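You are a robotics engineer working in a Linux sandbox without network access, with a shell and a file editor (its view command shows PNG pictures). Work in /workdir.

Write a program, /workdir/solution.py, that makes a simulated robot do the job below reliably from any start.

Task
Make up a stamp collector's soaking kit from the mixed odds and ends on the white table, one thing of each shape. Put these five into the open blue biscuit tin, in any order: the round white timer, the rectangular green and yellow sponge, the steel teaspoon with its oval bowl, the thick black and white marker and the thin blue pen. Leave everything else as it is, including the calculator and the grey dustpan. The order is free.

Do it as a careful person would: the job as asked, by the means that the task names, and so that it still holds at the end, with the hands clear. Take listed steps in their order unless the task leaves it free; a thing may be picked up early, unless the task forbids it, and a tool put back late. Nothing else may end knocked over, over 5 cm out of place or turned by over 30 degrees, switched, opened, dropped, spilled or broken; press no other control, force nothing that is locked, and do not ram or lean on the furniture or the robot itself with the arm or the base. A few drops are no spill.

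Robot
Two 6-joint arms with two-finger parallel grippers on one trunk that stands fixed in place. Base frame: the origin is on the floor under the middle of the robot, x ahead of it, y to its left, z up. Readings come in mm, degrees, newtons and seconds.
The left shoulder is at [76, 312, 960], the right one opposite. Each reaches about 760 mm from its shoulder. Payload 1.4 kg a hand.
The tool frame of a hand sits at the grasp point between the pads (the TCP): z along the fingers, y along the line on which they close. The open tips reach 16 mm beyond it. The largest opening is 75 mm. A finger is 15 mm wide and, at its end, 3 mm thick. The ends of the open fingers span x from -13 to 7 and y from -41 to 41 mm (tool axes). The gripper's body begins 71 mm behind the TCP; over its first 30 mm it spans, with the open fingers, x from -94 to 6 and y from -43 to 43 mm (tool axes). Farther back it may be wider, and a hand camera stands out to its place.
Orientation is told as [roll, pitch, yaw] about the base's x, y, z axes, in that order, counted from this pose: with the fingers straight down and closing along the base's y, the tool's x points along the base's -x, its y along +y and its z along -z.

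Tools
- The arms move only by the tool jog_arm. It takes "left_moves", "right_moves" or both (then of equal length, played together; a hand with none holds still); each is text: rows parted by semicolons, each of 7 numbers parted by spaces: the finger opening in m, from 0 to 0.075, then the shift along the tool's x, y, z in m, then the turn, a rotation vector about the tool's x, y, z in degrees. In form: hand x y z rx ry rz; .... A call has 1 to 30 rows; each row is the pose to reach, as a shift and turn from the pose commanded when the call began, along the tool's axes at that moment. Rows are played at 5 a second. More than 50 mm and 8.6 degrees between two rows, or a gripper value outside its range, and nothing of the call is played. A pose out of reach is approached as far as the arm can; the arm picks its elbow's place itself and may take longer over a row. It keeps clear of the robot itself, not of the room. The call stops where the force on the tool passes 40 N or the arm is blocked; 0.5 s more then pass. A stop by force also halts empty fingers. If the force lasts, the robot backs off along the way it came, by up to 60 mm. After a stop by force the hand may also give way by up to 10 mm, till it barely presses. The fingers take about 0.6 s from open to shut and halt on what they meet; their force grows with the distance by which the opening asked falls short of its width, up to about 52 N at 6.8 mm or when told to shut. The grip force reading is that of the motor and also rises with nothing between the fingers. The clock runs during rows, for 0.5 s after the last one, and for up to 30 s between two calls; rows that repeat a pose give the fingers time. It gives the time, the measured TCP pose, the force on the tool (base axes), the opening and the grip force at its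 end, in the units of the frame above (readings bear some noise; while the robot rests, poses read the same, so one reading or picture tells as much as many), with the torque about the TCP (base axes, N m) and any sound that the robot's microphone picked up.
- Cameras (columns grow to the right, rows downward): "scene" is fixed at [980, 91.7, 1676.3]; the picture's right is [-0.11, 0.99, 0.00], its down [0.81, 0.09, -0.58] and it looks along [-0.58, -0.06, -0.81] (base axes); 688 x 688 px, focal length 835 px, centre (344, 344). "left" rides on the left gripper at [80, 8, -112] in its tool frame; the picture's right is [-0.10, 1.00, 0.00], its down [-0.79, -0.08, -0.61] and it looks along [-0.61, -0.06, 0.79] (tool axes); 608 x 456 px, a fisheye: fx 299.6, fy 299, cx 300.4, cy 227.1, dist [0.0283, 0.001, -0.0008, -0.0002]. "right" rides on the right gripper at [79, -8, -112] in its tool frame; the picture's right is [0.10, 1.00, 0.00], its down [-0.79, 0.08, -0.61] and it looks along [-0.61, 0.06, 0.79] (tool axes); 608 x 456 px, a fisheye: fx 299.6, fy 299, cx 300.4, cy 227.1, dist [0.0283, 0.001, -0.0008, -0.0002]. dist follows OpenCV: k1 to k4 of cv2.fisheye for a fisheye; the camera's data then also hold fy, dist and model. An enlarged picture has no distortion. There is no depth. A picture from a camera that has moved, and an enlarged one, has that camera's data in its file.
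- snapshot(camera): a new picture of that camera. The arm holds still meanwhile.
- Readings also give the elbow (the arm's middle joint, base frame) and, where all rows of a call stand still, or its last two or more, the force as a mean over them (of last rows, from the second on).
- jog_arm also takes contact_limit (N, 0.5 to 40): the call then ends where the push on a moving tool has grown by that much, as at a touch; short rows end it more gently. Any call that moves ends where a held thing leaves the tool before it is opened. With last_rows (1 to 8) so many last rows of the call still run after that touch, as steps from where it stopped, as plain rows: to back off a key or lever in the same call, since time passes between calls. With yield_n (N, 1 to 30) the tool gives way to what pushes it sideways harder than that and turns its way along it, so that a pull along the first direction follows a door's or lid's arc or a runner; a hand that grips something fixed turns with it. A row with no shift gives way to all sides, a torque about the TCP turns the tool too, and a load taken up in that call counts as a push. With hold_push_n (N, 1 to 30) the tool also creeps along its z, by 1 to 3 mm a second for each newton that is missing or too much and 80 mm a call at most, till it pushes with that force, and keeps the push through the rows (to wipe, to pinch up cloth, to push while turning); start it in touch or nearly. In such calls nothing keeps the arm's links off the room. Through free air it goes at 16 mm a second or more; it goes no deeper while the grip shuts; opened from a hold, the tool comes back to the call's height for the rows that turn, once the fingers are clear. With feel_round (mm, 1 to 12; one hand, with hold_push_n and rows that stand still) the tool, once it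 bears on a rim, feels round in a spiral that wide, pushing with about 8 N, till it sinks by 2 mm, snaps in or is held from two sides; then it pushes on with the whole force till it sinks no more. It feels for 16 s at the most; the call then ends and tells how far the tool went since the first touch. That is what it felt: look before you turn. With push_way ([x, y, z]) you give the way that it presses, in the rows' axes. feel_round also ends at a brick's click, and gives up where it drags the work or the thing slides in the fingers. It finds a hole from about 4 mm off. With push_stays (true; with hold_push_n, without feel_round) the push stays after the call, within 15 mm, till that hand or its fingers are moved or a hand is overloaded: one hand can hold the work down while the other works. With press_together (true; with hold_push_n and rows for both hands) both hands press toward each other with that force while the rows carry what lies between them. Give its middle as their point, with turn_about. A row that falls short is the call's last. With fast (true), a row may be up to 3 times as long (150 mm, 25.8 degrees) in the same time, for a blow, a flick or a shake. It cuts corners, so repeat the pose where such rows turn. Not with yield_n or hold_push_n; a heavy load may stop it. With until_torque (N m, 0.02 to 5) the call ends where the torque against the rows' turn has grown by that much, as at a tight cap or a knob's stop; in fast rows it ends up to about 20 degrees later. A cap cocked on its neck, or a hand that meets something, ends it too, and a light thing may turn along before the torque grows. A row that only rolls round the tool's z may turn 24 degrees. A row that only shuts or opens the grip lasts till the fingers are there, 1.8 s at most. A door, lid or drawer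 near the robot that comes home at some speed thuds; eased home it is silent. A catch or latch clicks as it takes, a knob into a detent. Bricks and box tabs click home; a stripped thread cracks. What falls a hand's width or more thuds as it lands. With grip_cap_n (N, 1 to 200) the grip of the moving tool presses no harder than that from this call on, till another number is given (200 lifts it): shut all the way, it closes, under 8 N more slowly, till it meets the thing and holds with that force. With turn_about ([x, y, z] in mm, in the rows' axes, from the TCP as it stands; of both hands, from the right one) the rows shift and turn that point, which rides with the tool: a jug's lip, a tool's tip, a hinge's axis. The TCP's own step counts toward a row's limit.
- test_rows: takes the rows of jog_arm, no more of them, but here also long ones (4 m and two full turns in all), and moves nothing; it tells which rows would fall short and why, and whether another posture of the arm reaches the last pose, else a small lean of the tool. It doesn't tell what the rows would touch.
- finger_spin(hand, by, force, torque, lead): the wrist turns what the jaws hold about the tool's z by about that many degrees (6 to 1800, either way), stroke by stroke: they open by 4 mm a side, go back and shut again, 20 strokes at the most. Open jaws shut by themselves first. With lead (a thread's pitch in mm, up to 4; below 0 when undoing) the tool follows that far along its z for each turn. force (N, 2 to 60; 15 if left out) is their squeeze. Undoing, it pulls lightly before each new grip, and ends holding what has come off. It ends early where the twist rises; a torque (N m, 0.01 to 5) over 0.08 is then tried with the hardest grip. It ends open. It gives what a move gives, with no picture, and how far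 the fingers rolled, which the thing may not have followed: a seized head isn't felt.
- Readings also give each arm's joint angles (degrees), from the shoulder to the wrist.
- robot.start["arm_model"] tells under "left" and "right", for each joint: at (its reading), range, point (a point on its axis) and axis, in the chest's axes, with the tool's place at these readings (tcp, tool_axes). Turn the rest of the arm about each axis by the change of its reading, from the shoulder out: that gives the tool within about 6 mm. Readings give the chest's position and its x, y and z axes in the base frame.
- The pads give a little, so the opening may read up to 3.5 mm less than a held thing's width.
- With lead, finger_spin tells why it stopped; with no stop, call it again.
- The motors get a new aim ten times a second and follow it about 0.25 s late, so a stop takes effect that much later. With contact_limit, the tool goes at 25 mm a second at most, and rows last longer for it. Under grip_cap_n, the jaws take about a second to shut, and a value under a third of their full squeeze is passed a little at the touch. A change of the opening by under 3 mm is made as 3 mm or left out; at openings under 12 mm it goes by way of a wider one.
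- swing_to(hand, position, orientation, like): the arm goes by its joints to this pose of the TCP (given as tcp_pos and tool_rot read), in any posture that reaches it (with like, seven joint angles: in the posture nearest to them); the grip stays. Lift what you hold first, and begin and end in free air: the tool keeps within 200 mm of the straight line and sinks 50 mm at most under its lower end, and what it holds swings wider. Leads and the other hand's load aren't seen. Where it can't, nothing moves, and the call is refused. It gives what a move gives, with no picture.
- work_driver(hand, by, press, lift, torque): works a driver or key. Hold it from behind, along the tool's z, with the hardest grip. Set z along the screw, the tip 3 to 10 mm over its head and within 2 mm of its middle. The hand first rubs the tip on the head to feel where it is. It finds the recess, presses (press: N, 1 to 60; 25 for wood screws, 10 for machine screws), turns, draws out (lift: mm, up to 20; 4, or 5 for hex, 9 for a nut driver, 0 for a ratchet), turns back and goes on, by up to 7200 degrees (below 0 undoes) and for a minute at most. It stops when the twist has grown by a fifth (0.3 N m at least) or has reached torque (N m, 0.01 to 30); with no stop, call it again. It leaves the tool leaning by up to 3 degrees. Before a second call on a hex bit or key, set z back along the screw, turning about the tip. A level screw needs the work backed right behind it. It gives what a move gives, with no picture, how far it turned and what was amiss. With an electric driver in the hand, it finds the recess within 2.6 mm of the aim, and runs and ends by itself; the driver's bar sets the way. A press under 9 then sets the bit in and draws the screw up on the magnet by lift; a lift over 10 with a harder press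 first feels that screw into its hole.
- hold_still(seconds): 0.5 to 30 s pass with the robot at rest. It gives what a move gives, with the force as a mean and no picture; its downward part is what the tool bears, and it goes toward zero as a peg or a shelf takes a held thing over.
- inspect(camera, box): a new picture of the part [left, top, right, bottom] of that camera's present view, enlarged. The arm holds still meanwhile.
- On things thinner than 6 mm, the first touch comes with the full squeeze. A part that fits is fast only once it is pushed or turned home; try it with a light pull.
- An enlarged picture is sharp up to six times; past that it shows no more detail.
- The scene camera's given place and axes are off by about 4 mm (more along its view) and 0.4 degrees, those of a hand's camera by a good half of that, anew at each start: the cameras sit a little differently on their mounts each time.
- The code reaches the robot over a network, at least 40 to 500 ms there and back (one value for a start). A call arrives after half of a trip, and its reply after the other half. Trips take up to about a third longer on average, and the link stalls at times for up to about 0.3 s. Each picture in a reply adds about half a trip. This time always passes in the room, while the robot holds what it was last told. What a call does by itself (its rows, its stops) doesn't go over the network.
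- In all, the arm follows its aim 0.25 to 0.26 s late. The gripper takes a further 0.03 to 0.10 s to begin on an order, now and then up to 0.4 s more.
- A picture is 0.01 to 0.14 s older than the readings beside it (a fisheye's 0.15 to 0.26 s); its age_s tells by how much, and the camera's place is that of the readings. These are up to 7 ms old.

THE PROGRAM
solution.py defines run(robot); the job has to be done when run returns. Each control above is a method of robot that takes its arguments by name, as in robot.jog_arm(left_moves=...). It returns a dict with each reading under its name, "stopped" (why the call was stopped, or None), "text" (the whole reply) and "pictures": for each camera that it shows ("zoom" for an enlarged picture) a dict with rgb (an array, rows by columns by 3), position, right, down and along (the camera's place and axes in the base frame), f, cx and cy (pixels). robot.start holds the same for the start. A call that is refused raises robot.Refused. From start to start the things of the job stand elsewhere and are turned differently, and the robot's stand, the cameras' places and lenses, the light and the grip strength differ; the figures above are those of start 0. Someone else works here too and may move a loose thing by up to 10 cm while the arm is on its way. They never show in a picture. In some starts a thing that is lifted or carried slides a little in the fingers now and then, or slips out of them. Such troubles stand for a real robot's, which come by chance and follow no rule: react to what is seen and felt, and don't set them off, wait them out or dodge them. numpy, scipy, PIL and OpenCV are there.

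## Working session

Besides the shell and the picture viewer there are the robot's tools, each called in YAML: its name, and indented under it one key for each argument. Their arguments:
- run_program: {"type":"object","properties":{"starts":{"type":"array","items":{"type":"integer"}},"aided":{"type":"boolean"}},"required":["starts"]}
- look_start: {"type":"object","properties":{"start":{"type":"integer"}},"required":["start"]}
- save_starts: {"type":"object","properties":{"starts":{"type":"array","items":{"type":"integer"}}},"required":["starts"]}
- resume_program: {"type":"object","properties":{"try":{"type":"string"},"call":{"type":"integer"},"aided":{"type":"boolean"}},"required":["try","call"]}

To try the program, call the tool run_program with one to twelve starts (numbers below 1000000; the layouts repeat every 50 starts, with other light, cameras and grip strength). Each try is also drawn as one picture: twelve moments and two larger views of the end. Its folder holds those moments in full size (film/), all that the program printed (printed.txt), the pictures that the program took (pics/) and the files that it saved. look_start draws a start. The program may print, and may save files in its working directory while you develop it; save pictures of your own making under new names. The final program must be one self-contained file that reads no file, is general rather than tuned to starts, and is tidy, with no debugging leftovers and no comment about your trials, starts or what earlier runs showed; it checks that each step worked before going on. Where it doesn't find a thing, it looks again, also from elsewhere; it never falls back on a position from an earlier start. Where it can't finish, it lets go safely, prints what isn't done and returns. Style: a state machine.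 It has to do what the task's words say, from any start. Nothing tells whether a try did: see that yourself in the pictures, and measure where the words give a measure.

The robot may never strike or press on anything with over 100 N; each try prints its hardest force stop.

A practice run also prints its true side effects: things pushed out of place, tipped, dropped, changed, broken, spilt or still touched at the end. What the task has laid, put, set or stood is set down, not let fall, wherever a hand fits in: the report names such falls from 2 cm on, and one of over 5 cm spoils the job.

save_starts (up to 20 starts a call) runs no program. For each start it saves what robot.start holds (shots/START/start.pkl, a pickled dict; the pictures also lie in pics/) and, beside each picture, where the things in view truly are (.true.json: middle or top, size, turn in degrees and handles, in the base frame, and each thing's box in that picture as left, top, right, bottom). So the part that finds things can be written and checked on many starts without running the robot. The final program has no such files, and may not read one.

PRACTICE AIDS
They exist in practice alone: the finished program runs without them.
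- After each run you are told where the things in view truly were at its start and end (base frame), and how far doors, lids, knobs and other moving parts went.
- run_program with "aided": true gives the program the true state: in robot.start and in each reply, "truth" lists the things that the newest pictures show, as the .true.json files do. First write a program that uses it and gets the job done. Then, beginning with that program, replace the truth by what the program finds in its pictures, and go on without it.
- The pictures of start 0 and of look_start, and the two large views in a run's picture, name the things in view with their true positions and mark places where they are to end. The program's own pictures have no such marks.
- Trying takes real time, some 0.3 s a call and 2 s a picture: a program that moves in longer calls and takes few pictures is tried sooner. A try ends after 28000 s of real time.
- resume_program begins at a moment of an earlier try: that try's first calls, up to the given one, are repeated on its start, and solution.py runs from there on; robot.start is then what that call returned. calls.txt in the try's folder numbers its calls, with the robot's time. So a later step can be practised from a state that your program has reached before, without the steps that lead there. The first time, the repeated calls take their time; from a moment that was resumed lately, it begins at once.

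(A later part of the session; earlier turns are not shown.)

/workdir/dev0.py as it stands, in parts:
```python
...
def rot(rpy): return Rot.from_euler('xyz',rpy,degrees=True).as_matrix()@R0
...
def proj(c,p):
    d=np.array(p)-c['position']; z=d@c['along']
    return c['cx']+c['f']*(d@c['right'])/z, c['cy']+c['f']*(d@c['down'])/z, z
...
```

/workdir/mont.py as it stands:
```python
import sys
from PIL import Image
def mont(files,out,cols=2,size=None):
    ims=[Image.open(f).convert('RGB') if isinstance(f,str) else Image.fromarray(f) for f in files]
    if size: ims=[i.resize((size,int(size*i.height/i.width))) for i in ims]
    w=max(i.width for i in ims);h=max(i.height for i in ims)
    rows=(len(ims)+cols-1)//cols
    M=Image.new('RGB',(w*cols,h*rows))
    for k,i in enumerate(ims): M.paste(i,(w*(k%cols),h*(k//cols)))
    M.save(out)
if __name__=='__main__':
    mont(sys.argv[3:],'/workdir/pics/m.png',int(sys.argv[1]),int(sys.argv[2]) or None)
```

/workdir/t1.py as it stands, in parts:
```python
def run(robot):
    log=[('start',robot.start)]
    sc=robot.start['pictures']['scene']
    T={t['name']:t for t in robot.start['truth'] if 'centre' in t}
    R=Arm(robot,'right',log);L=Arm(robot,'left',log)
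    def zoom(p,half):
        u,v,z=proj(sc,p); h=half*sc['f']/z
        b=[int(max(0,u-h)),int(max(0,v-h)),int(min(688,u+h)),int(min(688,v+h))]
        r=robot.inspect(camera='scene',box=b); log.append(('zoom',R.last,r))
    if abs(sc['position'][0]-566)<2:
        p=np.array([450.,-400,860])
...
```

run_program:
  starts: [4,0,10]
  aided: true

```text
start 4: the program ran to its end; ended at 78 s after 105 calls; force stops 0; side effects: none; picture: runs/004_start4/film.png
truly, at the start (base frame, mm): kitchen timer middle [524.0, 180.0, 771.0], turned -90.0 degrees; biscuit tin top [571.0, -156.0, 754.0], turned 70.0 degrees; sponge middle [507.0, 75.0, 770.0]; marker pen middle [584.0, 120.0, 763.0], turned -90.0 degrees; teaspoon middle [395.0, -206.0, 757.0], turned 82.0 degrees; pen middle [391.0, -386.0, 755.0], turned -72.0 degrees; biscuit tin middle [571.0, -156.0, 792.0], turned 70.0 degrees; dial middle [524.0, 180.0, 802.0], turned to 0.0 degrees (shut 0.0, open 355.0)
truly, at the end (base frame, mm): kitchen timer middle [524.0, 180.0, 771.0], turned -90.0 degrees; sponge middle [507.0, 75.0, 770.0]; marker pen middle [584.0, 120.0, 763.0], turned -90.0 degrees; teaspoon middle [395.0, -206.0, 757.0], turned 82.0 degrees; pen middle [391.0, -386.0, 755.0], turned -72.0 degrees; dial middle [524.0, 180.0, 802.0], turned to 0.0 degrees (shut 0.0, open 355.0); dustpan middle [602.0, 120.0, 782.0], turned 180.0 degrees; biscuit tin middle [571.0, -156.0, 792.0], turned 70.0 degrees; bowl middle [709.0, 315.0, 779.0], turned -90.0 degrees; calculator middle [814.0, -50.0, 760.0], turned -90.0 degrees; funnel middle [677.0, -370.0, 856.0], turned -90.0 degrees; sticky notes middle [770.0, -200.0, 755.0], turned -90.0 degrees; glass jar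 middle [677.0, -374.0, 806.0], turned -95.0 degrees
truly, parts that move: dial turns from 0 (shut) to 355 (open) degrees: 0 at the start, 0 to 0 on the way, 0 at the end
 -188.4  903.1] err [ 0.9  2.1 -4. ] [-0.2  0.5  0.4] [5.0, 2.3, 1.4] None
right cmd [ 456.7 -149.   911.6] err [-0.5 -1.7  0.9] [-0.   0.1 -0. ] [-8.2, -4.2, -2.6] None
right cmd [ 456.7 -149.   941.6] err [ 0.5 -1.4 -1.5] [-0.   0.1 -0. ] [-1.5, -0.4, -1.7] None
right cmd [ 456.7 -149.   911.6] err [ 3.9 -0.7  6. ] [ 0.2 -0.6 -0.1] [2.7, 1.5, 1.8] None
left cmd [521.2  61.  899.8] err [-1.  -1.6  5.3] [-0.5 -0.5 -0.2] [-1.9, 0.9, 1.7] None
left cmd [432.8  50.9 924.9] err [2.  2.5 2.9] [-0.5 -0.5  0.1] [0.4, -1.2, 0.5] None
left cmd [474.5  99.8 919.3] err [ 0.9  1.7 -2.8] [ 0.2  0.2 -0.1] [8.3, -4.3, 1.8] None
left cmd [477.8  64.1 900.2] err [-0.4  3.8  3.8] [-0.3 -0.7  0.2] [-11.5, 6.1, -1.5] None
left cmd [477.8  64.1 930.2] err [-0.   2.8  3.8] [-0.4 -0.8  0.1] [-9.2, 6.1, -2.3] None
left cmd [477.8  64.1 900.2] err [-0.6  1.9  1. ] [-0.1 -0.3 -0. ] [3.7, -1.7, 1.5] None
left cmd [461.6  89.2 928.7] err [-1.7  0.2 -5.2] [ 0.7  0.6 -0.6] [-0.2, -0.4, -1.0] None
left cmd [534.1 102.8 893.9] err [-1.8 -1.5  7.6] [-0.1 -0.6  0. ] [-5.2, 1.5, -0.3] None
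left cmd [439.9  80.7 904.8] err [ 2.4  1.7 -3.4] [ 0.2  0.  -0.2] [9.5, -5.3, 1.4] None
left cmd [539.8  68.2 932.3] err [-1.5  0.9  5.1] [-0.3 -0.3  0. ] [-12.2, 5.9, -3.1] None
left cmd [539.8  68.2 962.3] err [-1.1  0.5  4.5] [-0.4 -0.5  0. ] [-12.8, 6.2, -4.9] None
left cmd [539.8  68.2 932.3] err [ -1.9   1.5 -11.7] [0.6 1.6 0. ] [10.4, -5.1, 1.7] None
left cmd [446.5  67.1 932.1] err [ 2.7  1.4 -6.3] [0.2 0.5 0.3] [-1.5, -0.9, -1.5] None
left cmd [507.2  82.6 909.8] err [-0.7 -1.1 -5.6] [ 0.5  0.9 -0.1] [0.9, -1.6, 0.1] None
left cmd [542.6 111.  922.1] err [-1.7 -0.9  3. ] [-0.4 -0.1 -0. ] [-10.0, 3.7, -2.4] None
left cmd [426.   79.2 904.3] err [ 2.9 -0.2 -4.6] [ 0.6  0.2 -0. ] [8.0, -4.5, 0.0] None
left cmd [426.   79.2 934.3] err [-0.2  2.  -7.8] [ 0.9  0.8 -0.1] [0.2, -0.9, -3.0] None
left cmd [426.   79.2 904.3] err [ 0.7  1.1 -3.1] [ 0.6  0.2 -0. ] [8.4, -5.6, 1.1] None
left cmd [449.1 128.6 905.2] err [ 0.9  1.4 -4.4] [ 0.4  0.7 -0. ] [9.2, -4.2, 1.5] None
left cmd [496.7 116.7 908.1] err [-0.7  1.2 -4.9] [0.5 0.8 0.4] [3.8, -1.3, -0.9] None
left cmd [477.6  64.6 896.4] err [ 0.1 -0.3  3.9] [ 0.3 -0.7 -0.4] [1.2, -0.7, 0.8] None
left cmd [519.   92.6 926.6] err [-0.7  2.5 -8.5] [ 0.8  1.  -0.1] [1.1, -0.5, -0.4] None
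left cmd [519.   92.6 956.6] err [ 0.5  3.1 -4.9] [0.5 0.3 0.1] [-4.2, 2.2, -2.4] None
left cmd [519.   92.6 926.6] err [ 0.4  2.3 -5.2] [ 0.7  0.6 -0. ] [-0.3, 0.5, 0.3] None

start 0: the program ran to its end; ended at 105 s after 99 calls; force stops 0; side effects: none; picture: runs/004_start0/film.png
truly, at the start (base frame, mm): kitchen timer middle [510.0, 280.0, 771.0], turned -90.0 degrees; biscuit tin top [603.0, -73.0, 754.0], turned -7.0 degrees; sponge middle [493.0, 175.0, 770.0]; marker pen middle [570.0, 220.0, 763.0], turned -90.0 degrees; teaspoon middle [418.0, -23.0, 757.0], turned -89.0 degrees; pen middle [396.0, -262.0, 755.0], turned -35.0 degrees; dial middle [510.0, 280.0, 802.0], turned to 0.0 degrees (shut 0.0, open 355.0); biscuit tin middle [603.0, -73.0, 792.0], turned -7.0 degrees
truly, at the end (base frame, mm): kitchen timer middle [510.0, 280.0, 771.0], turned -90.0 degrees; biscuit tin top [603.0, -73.0, 754.0], turned -7.0 degrees; sponge middle [493.0, 175.0, 770.0]; marker pen middle [570.0, 220.0, 763.0], turned -90.0 degrees; teaspoon middle [418.0, -23.0, 757.0], turned -89.0 degrees; pen middle [396.0, -262.0, 755.0], turned -35.0 degrees; dial middle [510.0, 280.0, 802.0], turned to 0.0 degrees (shut 0.0, open 355.0); dustpan middle [588.0, 220.0, 782.0], turned 180.0 degrees; biscuit tin middle [603.0, -73.0, 792.0], turned -7.0 degrees; bowl middle [696.0, 415.0, 779.0], turned -90.0 degrees; calculator middle [800.0, 50.0, 760.0], turned -90.0 degrees
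truly, parts that move: dial turns from 0 (shut) to 355 (open) degrees: 0 at the start, 0 to 0 on the way, 0 at the end
.5, -4.6, -1.3] None
right cmd [ 464.4 -105.4  903.1] err [0.4 1.3 4.4] [ 0.1 -0.7  0.4] [6.8, 3.1, 2.6] None
right cmd [488.7 -66.  911.6] err [ 0.5 -0.4 -3.7] [-0.4  0.6 -0.2] [6.3, 3.5, 0.6] None
right cmd [488.7 -66.  941.6] err [-1.1 -1.2 -8.3] [-0.5  0.9 -0. ] [2.1, 0.5, -2.1] None
right cmd [488.7 -66.  911.6] err [1.7 0.4 0.7] [-0.  0. -0.] [8.3, 5.1, 1.3] None
left cmd [507.2 161.  899.8] err [-3.3 -1.4  3. ] [-0.3  0.1 -0.6] [-5.4, 1.3, -1.1] None
left cmd [418.8 150.9 924.9] err [-0.7  1.4  0.7] [-0.  -0.1 -0.2] [-8.1, 4.4, -2.4] None
left cmd [460.5 199.8 919.3] err [-1.  -0.2 -3.6] [ 0.2  0.7 -0.2] [0.4, 0.0, 0.2] None
left cmd [463.8 164.1 900.2] err [0.7 1.2 2.2] [-0.1 -0.6  0.1] [-1.7, 1.0, -1.1] None
left cmd [463.8 164.1 930.2] err [ 0.2  1.1 -0.2] [-0.  -0.5  0.1] [-4.5, 1.9, -1.0] None
left cmd [463.8 164.1 900.2] err [1.7 0.2 5.9] [-0.2 -0.9  0.1] [2.3, 0.0, 3.4] None
left cmd [447.6 189.2 928.7] err [-0.5 -0.8 -2.8] [ 0.1  0.3 -0.6] [6.7, -2.0, 0.3] None
left cmd [520.1 202.8 893.9] err [-3.4  2.   3.3] [-0.1  0.2  0.3] [-9.7, 2.3, -1.7] None
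left cmd [425.9 180.7 904.8] err [ 1.9  0.4 -2.2] [ 0.1  0.2 -0.2] [7.3, -2.2, 0.5] None
left cmd [525.8 168.2 932.3] err [-1.6 -1.2  3.4] [-0.2  0.   0.4] [-7.6, 2.3, -1.6] None
left cmd [525.8 168.2 962.3] err [-3.  -0.8  0.2] [-0.1  0.4  0.4] [-3.1, 1.5, -0.1] None
left cmd [525.8 168.2 932.3] err [ 1.7 -2.2  1.4] [-0.4 -0.8  0.4] [-10.5, 2.9, -3.9] None
left cmd [432.5 167.1 932.1] err [-1.2  2.2 -5.5] [0.4 1.  0. ] [6.2, -0.6, 0.4] None
left cmd [493.2 182.6 909.8] err [ 0.2 -1.7  6.5] [-0.2 -0.6 -0.1] [3.8, -1.2, 3.1] None
left cmd [528.6 211.  922.1] err [-0.4 -3.5  3.7] [-0.3 -0.4 -0. ] [3.5, -1.1, 2.1] None
left cmd [412.  179.2 904.3] err [ 1.2 -0.  -1.8] [ 0.2  0.3 -0.2] [6.5, -2.0, 1.6] None
left cmd [412.  179.2 934.3] err [-1.5  1.8 -6.7] [ 0.4  0.7 -0.1] [-1.0, 0.3, -4.4] None
left cmd [412.  179.2 904.3] err [1.5 0.4 4.5] [-0.1 -0.7 -0.1] [1.2, 0.0, 1.8] None
left cmd [435.1 228.6 905.2] err [-0.6 -0.7 -3.3] [ 0.2  0.6 -0.1] [0.7, 0.3, -0.2] None
left cmd [482.7 216.7 908.1] err [1.6 0.2 2.6] [-0.5 -0.3  0.4] [-4.2, 2.0, -1.4] None
left cmd [463.6 164.6 896.4] err [-0.4 -0.7  3.6] [ 0.3 -0.6 -0.5] [-9.6, 3.1, -1.4] None
left cmd [505.  192.6 926.6] err [-3.4 -0.8 -9.1] [ 0.6  1.6 -0.1] [-2.4, 0.5, -2.7] None
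left cmd [505.  192.6 956.6] err [ 0.6 -0.8 -4.2] [ 0.3  0.2 -0.1] [2.0, 0.1, -0.4] None
left cmd [505.  192.6 926.6] err [-0.7 -0.3 -4.3] [0.4 0.7 0. ] [6.0, -1.0, 1.3] None

start 10: the program ran to its end; ended at 70 s after 99 calls; force stops 0; side effects: none; picture: runs/004_start10/film.png
truly, at the start (base frame, mm): kitchen timer middle [557.0, 180.0, 771.0], turned -90.0 degrees; biscuit tin top [617.0, -150.0, 754.0], turned -90.0 degrees; sponge middle [540.0, 75.0, 770.0]; marker pen middle [617.0, 120.0, 763.0], turned -90.0 degrees; teaspoon middle [381.0, -2.0, 757.0], turned -81.0 degrees; pen middle [431.0, -258.0, 755.0], turned -170.0 degrees; biscuit tin middle [617.0, -150.0, 792.0], turned -90.0 degrees
truly, at the end (base frame, mm): kitchen timer middle [557.0, 180.0, 771.0], turned -90.0 degrees; biscuit tin top [617.0, -150.0, 754.0], turned -90.0 degrees; sponge middle [540.0, 75.0, 770.0]; marker pen middle [617.0, 120.0, 763.0], turned -90.0 degrees; teaspoon middle [381.0, -2.0, 757.0], turned -81.0 degrees; pen middle [431.0, -258.0, 755.0], turned -170.0 degrees; dial middle [557.0, 180.0, 802.0], turned to 0.0 degrees (shut 0.0, open 355.0); dustpan middle [635.0, 120.0, 782.0], turned 180.0 degrees; biscuit tin middle [617.0, -150.0, 792.0], turned -90.0 degrees; bowl middle [742.0, 315.0, 779.0], turned -90.0 degrees; calculator middle [847.0, -50.0, 760.0], turned -90.0 degrees; funnel middle [677.0, -370.0, 856.0], turned -90.0 degrees; sticky notes middle [770.0, -200.0, 755.0], turned -90.0 degrees; glass jar middle [677.0, -374.0, 806.0], turned -95.0 degrees
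truly, parts that move: dial turns from 0 (shut) to 355 (open) degrees: 0 at the start, 0 to 0 on the way, 0 at the end
 None
right cmd [ 478.4 -182.4  903.1] err [ 0.1  1.3 -2.8] [-0.1  0.4  0.7] [3.2, 1.4, 1.0] None
right cmd [ 502.7 -143.   911.6] err [-1.1 -1.8 -4.6] [-0.4  0.8 -0.2] [9.9, 2.8, 1.2] None
right cmd [ 502.7 -143.   941.6] err [ 0.4 -1.4 -8.8] [-0.4  0.6 -0.2] [-1.9, 0.1, -2.4] None
right cmd [ 502.7 -143.   911.6] err [ 1.6 -0.9 -1.8] [-0.3  0.2 -0.2] [6.3, 2.4, 1.8] None
left cmd [554.2  61.  899.8] err [-2.3 -2.3  5.4] [-0.  -0.4 -0.5] [-3.5, 1.2, 0.6] None
left cmd [465.8  50.9 924.9] err [-1.2  0.3  4.2] [-0.1 -0.6 -0. ] [-8.4, 6.6, -3.0] None
left cmd [507.5  99.8 919.3] err [-1.9 -1.5 -3.1] [ 0.4  0.3 -0. ] [9.2, -4.5, 1.4] None
left cmd [510.8  64.1 900.2] err [-0.   2.1  4.3] [-0.2 -0.4  0.3] [-10.3, 5.8, -1.9] None
left cmd [510.8  64.1 930.2] err [1.  1.3 5.7] [-0.3 -0.5  0.2] [-7.9, 5.2, -2.6] None
left cmd [510.8  64.1 900.2] err [2.5 0.5 6.5] [-0.3 -0.5  0.3] [-1.0, 0.9, 2.2] None
left cmd [494.6  89.2 928.7] err [ 0.4 -0.4 -5.5] [ 0.6  0.7 -0.4] [8.2, -3.2, 0.8] None
left cmd [567.1 102.8 893.9] err [-3.9 -0.5  1.2] [0.  0.6 0.2] [-6.3, 1.8, -0.6] None
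left cmd [472.9  80.7 904.8] err [ 0.8 -0.4 -5.2] [ 0.2 -0.  -0.2] [9.5, -4.0, 1.3] None
left cmd [572.8  68.2 932.3] err [-4.5  1.5  3.3] [-0.2  0.1  0.2] [-1.7, 0.4, 0.6] None
left cmd [572.8  68.2 962.3] err [-2.1  0.6  5.6] [-0.6 -0.8  0.3] [-9.9, 3.9, -2.9] None
left cmd [572.8  68.2 932.3] err [ 0.  -0.7  2.9] [-0.3 -0.2  0.2] [3.6, -1.7, 3.0] None
left cmd [479.5  67.1 932.1] err [ 2.5 -0.1 -7. ] [0.1 0.1 0.1] [11.1, -5.8, 1.6] None
left cmd [540.2  82.6 909.8] err [-1.8 -1.2 -7.9] [ 0.5  1.  -0.1] [-1.6, 0.2, -1.4] None
left cmd [575.6 111.  922.1] err [-2.6 -1.5  2.7] [-0.7 -0.5 -0.2] [-5.4, 2.6, -0.8] None
left cmd [459.   79.2 904.3] err [ 2.8  0.7 -3.7] [ 0.4 -0.1  0.2] [9.4, -4.6, 0.0] None
left cmd [459.   79.2 934.3] err [-0.7  2.1 -9.7] [0.8 0.8 0.1] [0.5, 0.4, -1.9] None
left cmd [459.   79.2 904.3] err [ 1.3  1.5 -2.3] [0.4 0.1 0.1] [7.3, -4.9, 0.6] None
left cmd [482.1 128.6 905.2] err [-0.8  0.8 -5.3] [0.5 0.8 0.1] [6.5, -3.1, 0.2] None
left cmd [529.7 116.7 908.1] err [-1.6 -1.  -5.3] [0.4 0.7 0.2] [7.9, -3.0, -0.5] None
left cmd [510.6  64.6 896.4] err [ 0.8 -1.4  3.7] [ 0.1 -0.7 -0.4] [-5.7, 2.1, -0.5] None
left cmd [552.   92.6 926.6] err [ 1.  -0.8 -4. ] [ 0.5  0.6 -0.1] [6.5, -2.7, 2.1] None
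left cmd [552.   92.6 956.6] err [-0.4 -0.  -8.8] [ 0.6  0.8 -0.1] [-4.0, 1.0, -3.3] None
left cmd [552.   92.6 926.6] err [ 0.7 -0.8 -2. ] [ 0.5  0.5 -0.1] [5.2, -3.1, 2.8] None
```

```bash
cd /workdir; cat > geo.py <<'E'
import pickle,numpy as np,cv2
from dev0 import *
log=pickle.load(open('runs/004_start4/log.pkl','rb'))
outs=[]
for k,e in enumerate([e for e in log if e[0]=='zoom']):
    r=e[1];c=e[2]['pictures']['zoom']; P=np.array(r['right_tcp_pos']);M=rot(r['right_tool_rot'])
    s=2.2
    a=np.arange(-150,120,1/s) if k==0 else np.arange(-100,100,1/s); z=np.arange(-250,40,1/s)
    A,Z=np.meshgrid(a,z)
    pts=P+A[...,None]*M[:,0 if k==0 else 1]+Z[...,None]*M[:,2]
    d=pts-c['position']; w=d@c['along']
    im=cv2.remap(c['rgb'],(c['cx']+c['f']*(d@c['right'])/w).astype('f'),(c['cy']+c['f']*(d@c['down'])/w).astype('f'),1)
    im=(255*(im/255.)**0.6).astype('u1')
    for v in range(-140,120,20):
        x=int((v-a[0])*s); cv2.line(im,(x,0),(x,im.shape[0]),(255,0,0) if v==0 else (0,160,0),1); cv2.putText(im,str(v),(x,10),0,0.35,(255,255,0))
    for v in range(-240,40,20):
        y=int((v-z[0])*s); cv2.line(im,(0,y),(im.shape[1],y),(255,0,0) if v==0 else (0,160,0),1); cv2.putText(im,str(v),(0,y),0,0.35,(255,255,0))
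    outs.append(im)
cv2.imwrite('pics/m.png',np.hstack(outs)[...,::-1])
E
python3 geo.py
```

```text
(no output)
```

View /workdir/pics/m.png

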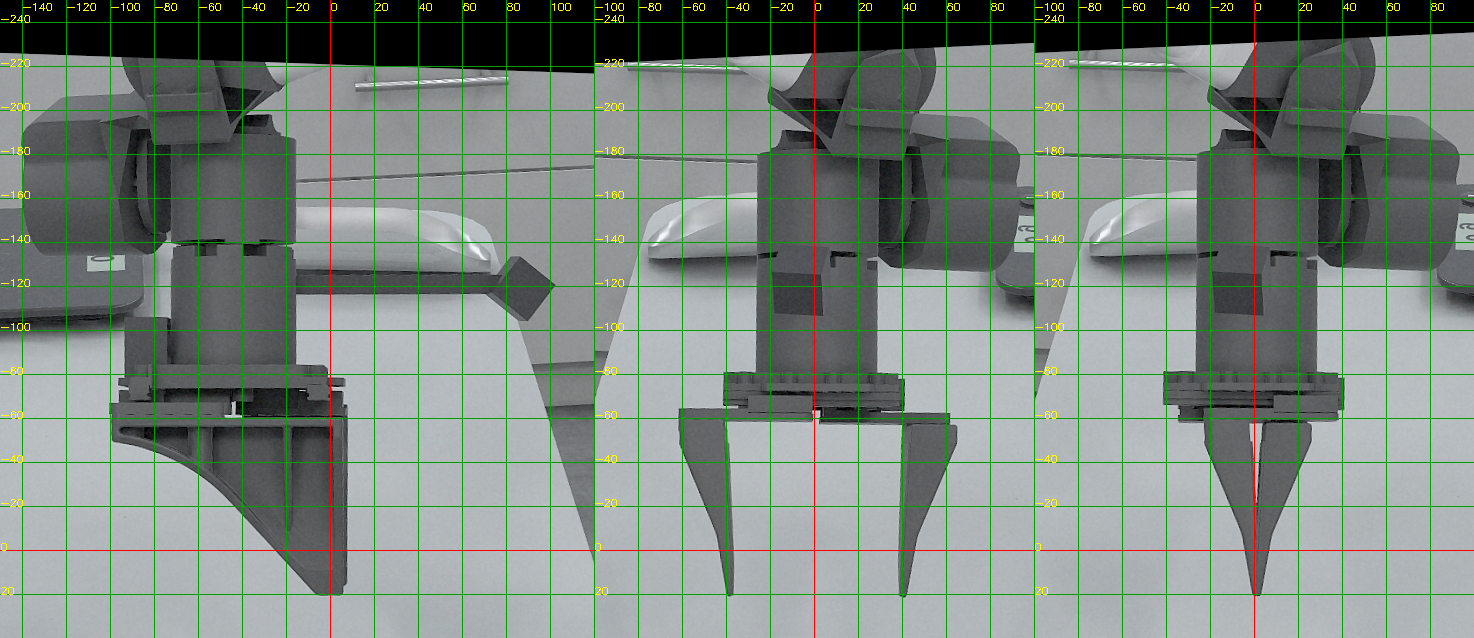

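```bash
cd /workdir; cat > truecam.py <<'E'
import pickle,numpy as np,sys
from scipy.optimize import least_squares
from scipy.spatial.transform import Rotation as Rot
from dev0 import rot
def fproj(c,C,R,P):
    q=(P-C)@R
    if c.get('model')=='fisheye':
        r=np.hypot(q[:,0],q[:,1]); th=np.arctan2(r,q[:,2]); k=c['dist']
        td=th*(1+k[0]*th**2+k[1]*th**4+k[2]*th**6+k[3]*th**8)
        return np.c_[c['cx']+c['f']*td*q[:,0]/r,c['cy']+c['fy']*td*q[:,1]/r]
    return np.c_[c['cx']+c['f']*q[:,0]/q[:,2],c['cy']+c['f']*q[:,1]/q[:,2]]
def ring(c,r,z): 
    a=np.linspace(0,6.283,120); return np.c_[c[0]+r*np.cos(a),c[1]+r*np.sin(a),z+0*a]
def rod(t,prof):
    y=np.radians(t['yaw']);u=np.array([np.cos(y),np.sin(y),0]);v=np.array([-u[1],u[0],0]);a=np.linspace(0,6.283,16)
    return np.vstack([np.array(t['centre'])+s*u+r*(np.cos(a)[:,None]*v+np.sin(a)[:,None]*[0,0,1]) for s,r in prof])
def pts(t):
    n=t['name'];c=t.get('centre')
    if c is None or t.get('tilt',0)>3: return None
    if n=='biscuit tin': return np.vstack([ring(c,97.5,750),ring(c,98,835)])
    if n=='kitchen timer': return np.vstack([ring(c,31,c[2]-16),ring(c,31,c[2]+17)])
    if n=='marker pen': return rod(t,[(-67,8),(67,8.5)])
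    if n=='pen': return rod(t,[(-70,1.5),(-58,4.5),(58,4.5),(70,1.5)])
def fit(c,truth):
    R=np.c_[c['right'],c['down'],c['along']];u,_,vt=np.linalg.svd(R);R=u@vt;C=c['position']
    it=[(pts(t),np.array(t['box'],float)) for t in truth if 'box' in t and pts(t) is not None]
    H,W=c['rgb'].shape[:2]
    def res(x):
        RR=Rot.from_rotvec(x[:3],degrees=True).as_matrix()@R;o=[]
        for P,b in it:
            uv=fproj(c,C+x[3:],RR,P); e=np.r_[uv.min(0),uv.max(0)]-b-0.0
            ok=np.array([b[0]>1,b[1]>1,b[2]<W-2,b[3]<H-2])&(b[0]>0)&(b[1]>0)&(b[2]<W)&(b[3]<H)
            o+=list(e*ok)
        return np.r_[o,x[:3]/20,x[3:]/30]
    s=least_squares(res,np.zeros(6),loss='soft_l1')
    cov=np.linalg.inv(s.jac.T@s.jac)*0.5
    return s.x,np.sqrt(np.diag(cov)),np.sqrt(np.mean(s.fun[:-6]**2)) if it else 0,len(it)
if __name__=='__main__':
  np.set_printoptions(suppress=True,linewidth=200,precision=1)
  for run in sys.argv[1:]:
    log=pickle.load(open(run+'/log.pkl','rb'));print(run)
    for e in log:
        if e[0]=='snap':
            h=e[1];c=e[3]['pictures'][h];r=e[2]
            x,sd,rms,n=fit(c,e[3]['truth'])
            P=np.array(r[h+'_tcp_pos']);M=rot(r[h+'_tool_rot'])
            dR=Rot.from_rotvec(x[:3],degrees=True).as_matrix()
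            dt=c['position']+x[3:]+dR@(P-c['position'])-P
            if sd[3:].max()<4: print(h[0],np.round(np.array(r[h+'_joint angles'])[[0,1,3,4,5,6]]).astype(int),'w',x[:3],'wtool',M.T@x[:3],'dcam',x[3:],'dtcp',dt,'sd %.1f %.1f rms %.1f'%(sd[:3].max(),sd[3:].max(),rms))
E
python3 truecam.py runs/004_start4 runs/004_start10 | awk 'NR%2==1'
```

```text
runs/004_start4
```

```bash
cd /workdir; python3 - <<'E'
import pickle
log=pickle.load(open('runs/004_start4/log.pkl','rb'))
e=[e for e in log if e[0]=='snap'][0]
for t in e[3]['truth']: print(t)
E
sed -i 's/sd\[3:\].max()<4/sd[3:].max()<8/' truecam.py; python3 truecam.py runs/004_start4 runs/004_start10 | awk 'NR%2==1'
```

```text
{'name': 'kitchen timer', 'centre': [524.0, 180.0, 771.0], 'size': [62.0, 62.0, 34.0], 'yaw': -90.0, 'tilt': 0, 'foot_top_z': [754.0, 789.0]}
{'name': 'biscuit tin', 'top': [571.0, -156.0, 754.0], 'size': [143.0, 143.0], 'yaw': 70.0}
{'name': 'sponge', 'centre': [507.0, 75.0, 770.0], 'corners': [[537.0, 30.0, 783.0], [537.0, 120.0, 783.0], [476.0, 119.0, 758.0], [477.0, 30.0, 758.0]], 'top_z': 786.0}
{'name': 'marker pen', 'centre': [584.0, 120.0, 763.0], 'size': [135.0, 20.0, 18.0], 'yaw': -90.0, 'tilt': 1, 'foot_top_z': [753.0, 772.0]}
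{'name': 'teaspoon', 'centre': [395.0, -206.0, 757.0], 'size': [140.0, 29.0, 14.0], 'yaw': 82.0, 'tilt': 0, 'foot_top_z': [750.0, 764.0], 'handles': [[392.0, -225.0, 757.0]]}
{'name': 'pen', 'centre': [391.0, -386.0, 755.0], 'size': [142.0, 12.0, 10.0], 'yaw': -72.0, 'tilt': 0, 'foot_top_z': [750.0, 760.0]}
{'name': 'biscuit tin', 'centre': [571.0, -156.0, 792.0], 'size': [196.0, 196.0, 85.0], 'yaw': 70.0, 'tilt': 0, 'foot_top_z': [750.0, 835.0]}
{'name': 'dustpan', 'centre': [602.0, 120.0, 782.0], 'size': [343.0, 245.0, 64.0], 'yaw': 180.0, 'tilt': 0, 'foot_top_z': [750.0, 814.0], 'handles': [[720.0, 120.0, 799.0]]}
{'name': 'dial', 'centre': [524.0, 180.0, 802.0], 'moves': 'turns', 'axis': [-0.01, 0.0, -1.0], 'pivot': [524.0, 180.0, 793.0], 'now': 0.0, 'shut_open': [0.0, 355.0]}
{'name': 'funnel', 'centre': [677.0, -370.0, 856.0], 'size': [121.0, 87.0, 72.0], 'yaw': -90.0, 'tilt': 0, 'foot_top_z': [819.0, 892.0]}
{'name': 'glass jar', 'centre': [677.0, -374.0, 806.0], 'size': [110.0, 110.0, 112.0], 'yaw': -95.0, 'tilt': 0, 'foot_top_z': [750.0, 862.0]}
{'name': 'sticky notes', 'centre': [770.0, -200.0, 755.0], 'size': [76.0, 76.0, 10.0], 'yaw': -90.0, 'tilt': 0, 'foot_top_z': [750.0, 760.0]}
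{'name': 'calculator', 'centre': [814.0, -50.0, 760.0], 'size': [100.0, 145.0, 20.0], 'yaw': -90.0, 'tilt': 0, 'foot_top_z': [750.0, 770.0]}
runs/004_start4
```

```bash
cd /workdir; ls runs/004_start10/pics | grep png | head -60 | tr '\n' ' '; P=runs/004_start10/pics; Q=runs/004_start0/pics; python3 mont.py 3 0 $(ls $P/*right.png | sed -n '3p;8p') $(ls $P/*left.png | sed -n '3p') $(ls $Q/*right.png | sed -n '5p') $(ls $Q/*left.png | sed -n '4p;9p')
```

```text
000_left.png 000_right.png 000_scene.png 003_right.png 005_right.png 008_right.png 010_right.png 012_right.png 014_right.png 016_right.png 019_right.png 021_right.png 023_right.png 025_right.png 027_right.png 030_right.png 032_right.png 034_right.png 036_right.png 039_right.png 041_right.png 043_right.png 046_right.png 048_right.png 050_right.png 052_right.png 054_right.png 059_left.png 061_left.png 063_left.png 066_left.png 068_left.png 070_left.png 072_left.png 075_left.png 077_left.png 079_left.png 081_left.png 083_left.png 086_left.png 088_left.png 090_left.png 092_left.png 094_left.png 097_left.png 099_left.png 101_left.png 104_left.png 106_left.png 109_left.png 111_left.png 
```

View /workdir/pics/m.png

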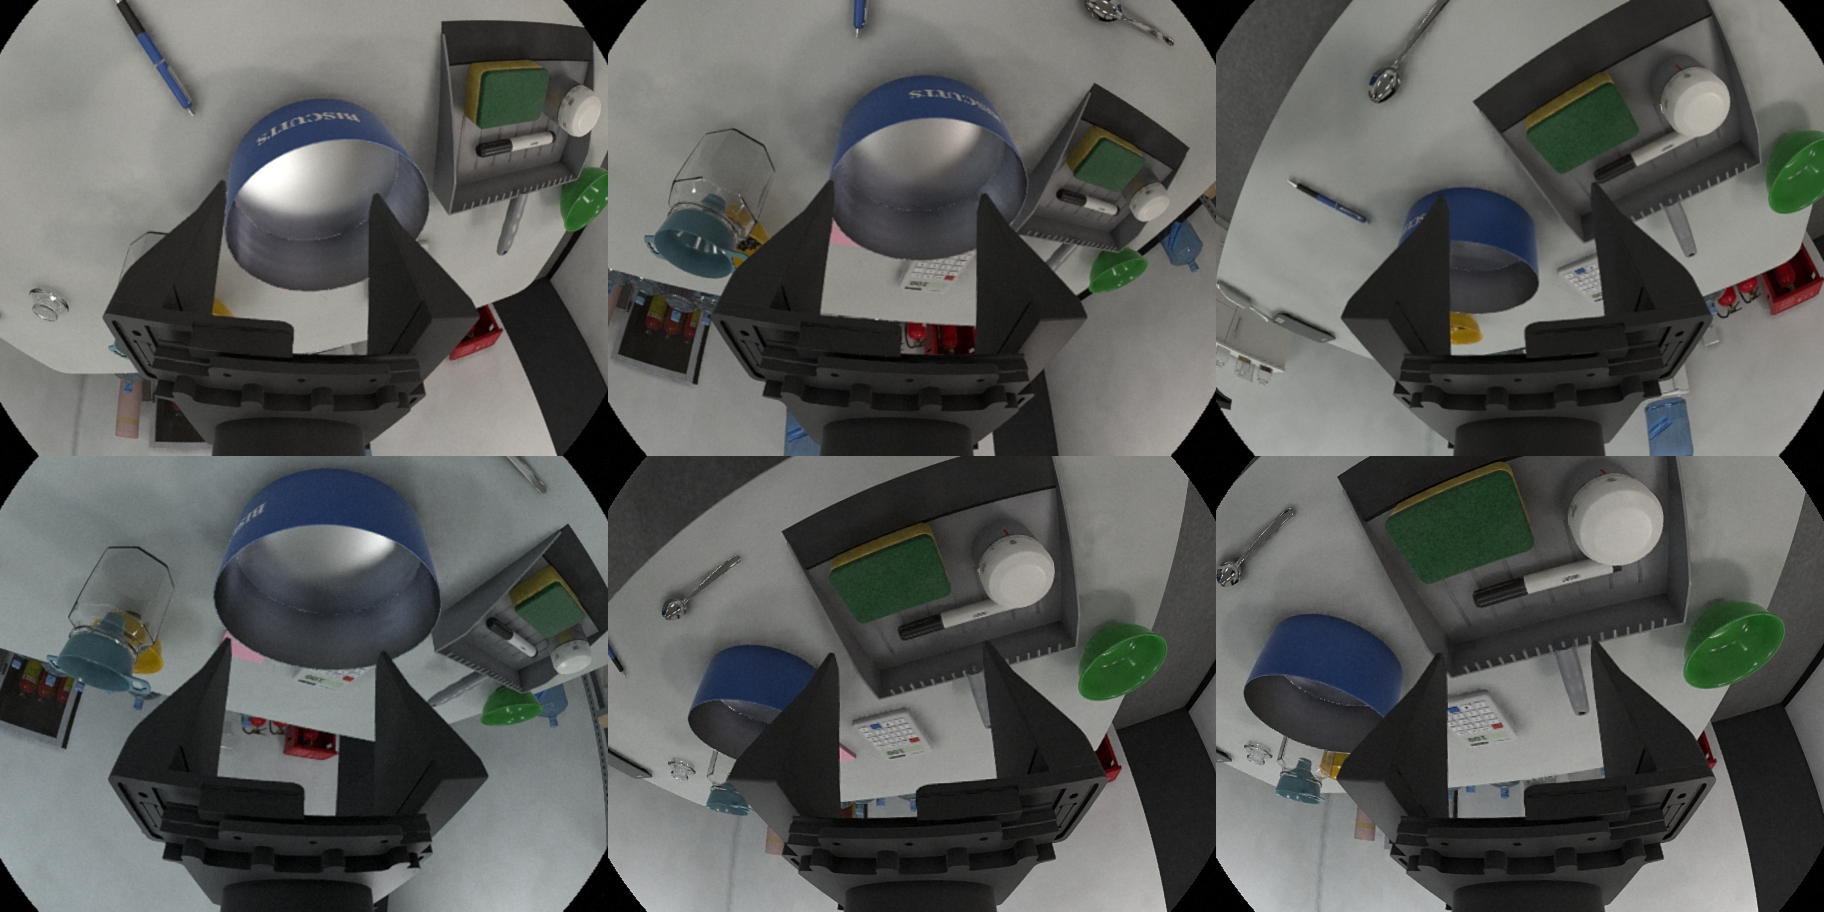

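```bash
cd /workdir; cat > t2.py <<'E'
def run(robot):
    log=[('start',robot.start)]
    sc=robot.start['pictures']['scene']
    T={t['name']:t for t in robot.start['truth'] if 'centre' in t}
    def zoom(n,p,half):
        u,v,z=proj(sc,p); h=half*sc['f']/z
        b=[int(max(0,u-h)),int(max(0,v-h)),int(min(688,u+h)),int(min(688,v+h))]
        r=robot.inspect(camera='scene',box=b); log.append((n,r))
    for n,h in [('kitchen timer',70),('teaspoon',90),('pen',90),('marker pen',90),('sponge',80)]:
        zoom(n,T[n]['centre'],h)
    zoom('dustpan',np.array(T['marker pen']['centre'])+[0,0,0],230)
    zoom('tin',[t for t in robot.start['truth'] if t['name']=='biscuit tin'][0]['top'],160)
    pickle.dump(log,open('log.pkl','wb'))
E
cat dev0.py t2.py > solution.py
```

```text
(no output)
```

run_program:
  starts: [20,29]
  aided: true

```text
start 20: the program ran to its end; ended at 2 s after 7 calls; force stops 0; side effects: none; picture: runs/005_start20/film.png
truly, at the start (base frame, mm): kitchen timer middle [618.0, 230.0, 771.0], turned -90.0 degrees; biscuit tin top [705.0, -91.0, 754.0], turned -96.0 degrees; sponge middle [601.0, 125.0, 770.0]; marker pen middle [678.0, 170.0, 763.0], turned -90.0 degrees; teaspoon middle [469.0, -99.0, 757.0], turned -59.0 degrees; pen middle [520.0, -268.0, 755.0], turned 13.0 degrees
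truly, at the end (base frame, mm): kitchen timer middle [618.0, 230.0, 771.0], turned -90.0 degrees; biscuit tin top [705.0, -91.0, 754.0], turned -96.0 degrees; sponge middle [601.0, 125.0, 770.0]; marker pen middle [678.0, 170.0, 763.0], turned -90.0 degrees; teaspoon middle [469.0, -99.0, 757.0], turned -59.0 degrees; pen middle [520.0, -268.0, 755.0], turned 13.0 degrees

start 29: the program ran to its end; ended at 2 s after 7 calls; force stops 0; side effects: none; picture: runs/005_start29/film.png
truly, at the start (base frame, mm): kitchen timer middle [558.0, 180.0, 771.0], turned -90.0 degrees; biscuit tin top [586.0, -160.0, 754.0], turned -162.0 degrees; sponge middle [541.0, 75.0, 770.0]; marker pen middle [618.0, 120.0, 763.0], turned -90.0 degrees; teaspoon middle [417.0, -271.0, 757.0], turned 94.0 degrees; pen middle [461.0, -412.0, 755.0], turned 13.0 degrees; dial middle [558.0, 180.0, 802.0], turned to 0.0 degrees (shut 0.0, open 355.0); biscuit tin middle [586.0, -160.0, 792.0], turned -162.0 degrees; dustpan middle [636.0, 120.0, 782.0], turned 180.0 degrees
truly, at the end (base frame, mm): kitchen timer middle [558.0, 180.0, 771.0], turned -90.0 degrees; biscuit tin top [586.0, -160.0, 754.0], turned -162.0 degrees; sponge middle [541.0, 75.0, 770.0]; marker pen middle [618.0, 120.0, 763.0], turned -90.0 degrees; teaspoon middle [417.0, -271.0, 757.0], turned 94.0 degrees; pen middle [461.0, -412.0, 755.0], turned 13.0 degrees; dial middle [558.0, 180.0, 802.0], turned to 0.0 degrees (shut 0.0, open 355.0); biscuit tin middle [586.0, -160.0, 792.0], turned -162.0 degrees; dustpan middle [636.0, 120.0, 782.0], turned 180.0 degrees
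truly, parts that move: dial turns from 0 (shut) to 355 (open) degrees: 0 at the start, 0 to 0 on the way, 0 at the end
```

```bash
cd /workdir; cat > geo2.py <<'E'
import pickle,numpy as np,cv2
from dev0 import *
def plane(c,P,u,v,a,b,s,step=10):
    A,Z=np.meshgrid(np.arange(*a,1/s),np.arange(*b,1/s))
    pts=P+A[...,None]*u+Z[...,None]*v
    d=pts-c['position']; w=d@c['along']
    im=cv2.remap(c['rgb'],(c['cx']+c['f']*(d@c['right'])/w).astype('f'),(c['cy']+c['f']*(d@c['down'])/w).astype('f'),1)
    im=(255*(im/255.)**0.7).astype('u1'); g=im.copy()
    for t in range(a[0],a[1],step):
        x=int((t-a[0])*s); cv2.line(g,(x,0),(x,im.shape[0]),(255,0,0),1)
        if t%(2*step)==0: cv2.putText(im,str(t),(x,10),0,0.35,(255,255,0))
    for t in range(b[0],b[1],step):
        y=int((t-b[0])*s); cv2.line(g,(0,y),(im.shape[1],y),(255,0,0),1)
        if t%(2*step)==0:cv2.putText(im,str(t),(0,y),0,0.35,(255,255,0))
    return cv2.addWeighted(im,.75,g,.25,0)
log=dict(pickle.load(open('runs/005_start20/log.pkl','rb')))
T={t['name']:t for t in log['start']['truth'] if 'centre' in t}
o=[]
for n in ['pen','marker pen','teaspoon']:
    y=np.radians(T[n]['yaw']);u=np.array([np.cos(y),np.sin(y),0]);v=np.array([u[1],-u[0],0])
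    o.append(plane(log[n]['pictures']['zoom'],np.array(T[n]['centre']),u,v,(-80,90),(-20,30),4))
A=np.vstack(o)
P=np.array(T['sponge']['centre']);P[2]=786
s=plane(log['sponge']['pictures']['zoom'],P,np.array([0,1.,0]),np.array([1.,0,0]),(-60,60),(-40,40),3)
P=np.array(T['marker pen']['centre']);P[2]=752
d=plane(log['dustpan']['pictures']['zoom'],P,np.array([1.,0,0]),np.array([0,-1.,0]),(-180,240),(-200,160),1.667,20)[:600]
log=dict(pickle.load(open('runs/005_start29/log.pkl','rb')))
T={t['name']:t for t in log['start']['truth'] if 'centre' in t}
c=log['kitchen timer']['pictures']['zoom'];P=np.array(T['kitchen timer']['centre']);P[2]=754
w=P-c['position'];print('elev',np.degrees(np.arctan2(-w[2],np.hypot(*w[:2]))));u=np.cross(w,[0,0,1]);u/=np.linalg.norm(u)
t=plane(c,P,u,np.array([0,0,-1.]),(-40,40),(-100,40),4)
H=np.zeros((900,1400,3),'u1');H[:600,:680]=A;H[600:840,:360]=s;H[:600,690:690+d.shape[1]]=d[:,:710]
t=cv2.resize(t,None,fx=1,fy=1);cv2.imwrite('pics/m2.png',np.hstack([t,cv2.resize(log['dustpan']['pictures']['zoom']['rgb'],(560,560))])[...,::-1])
cv2.imwrite('pics/m.png',H[:840,:,::-1])
E
python3 geo2.py
```

```text
elev 51.429807463925
```

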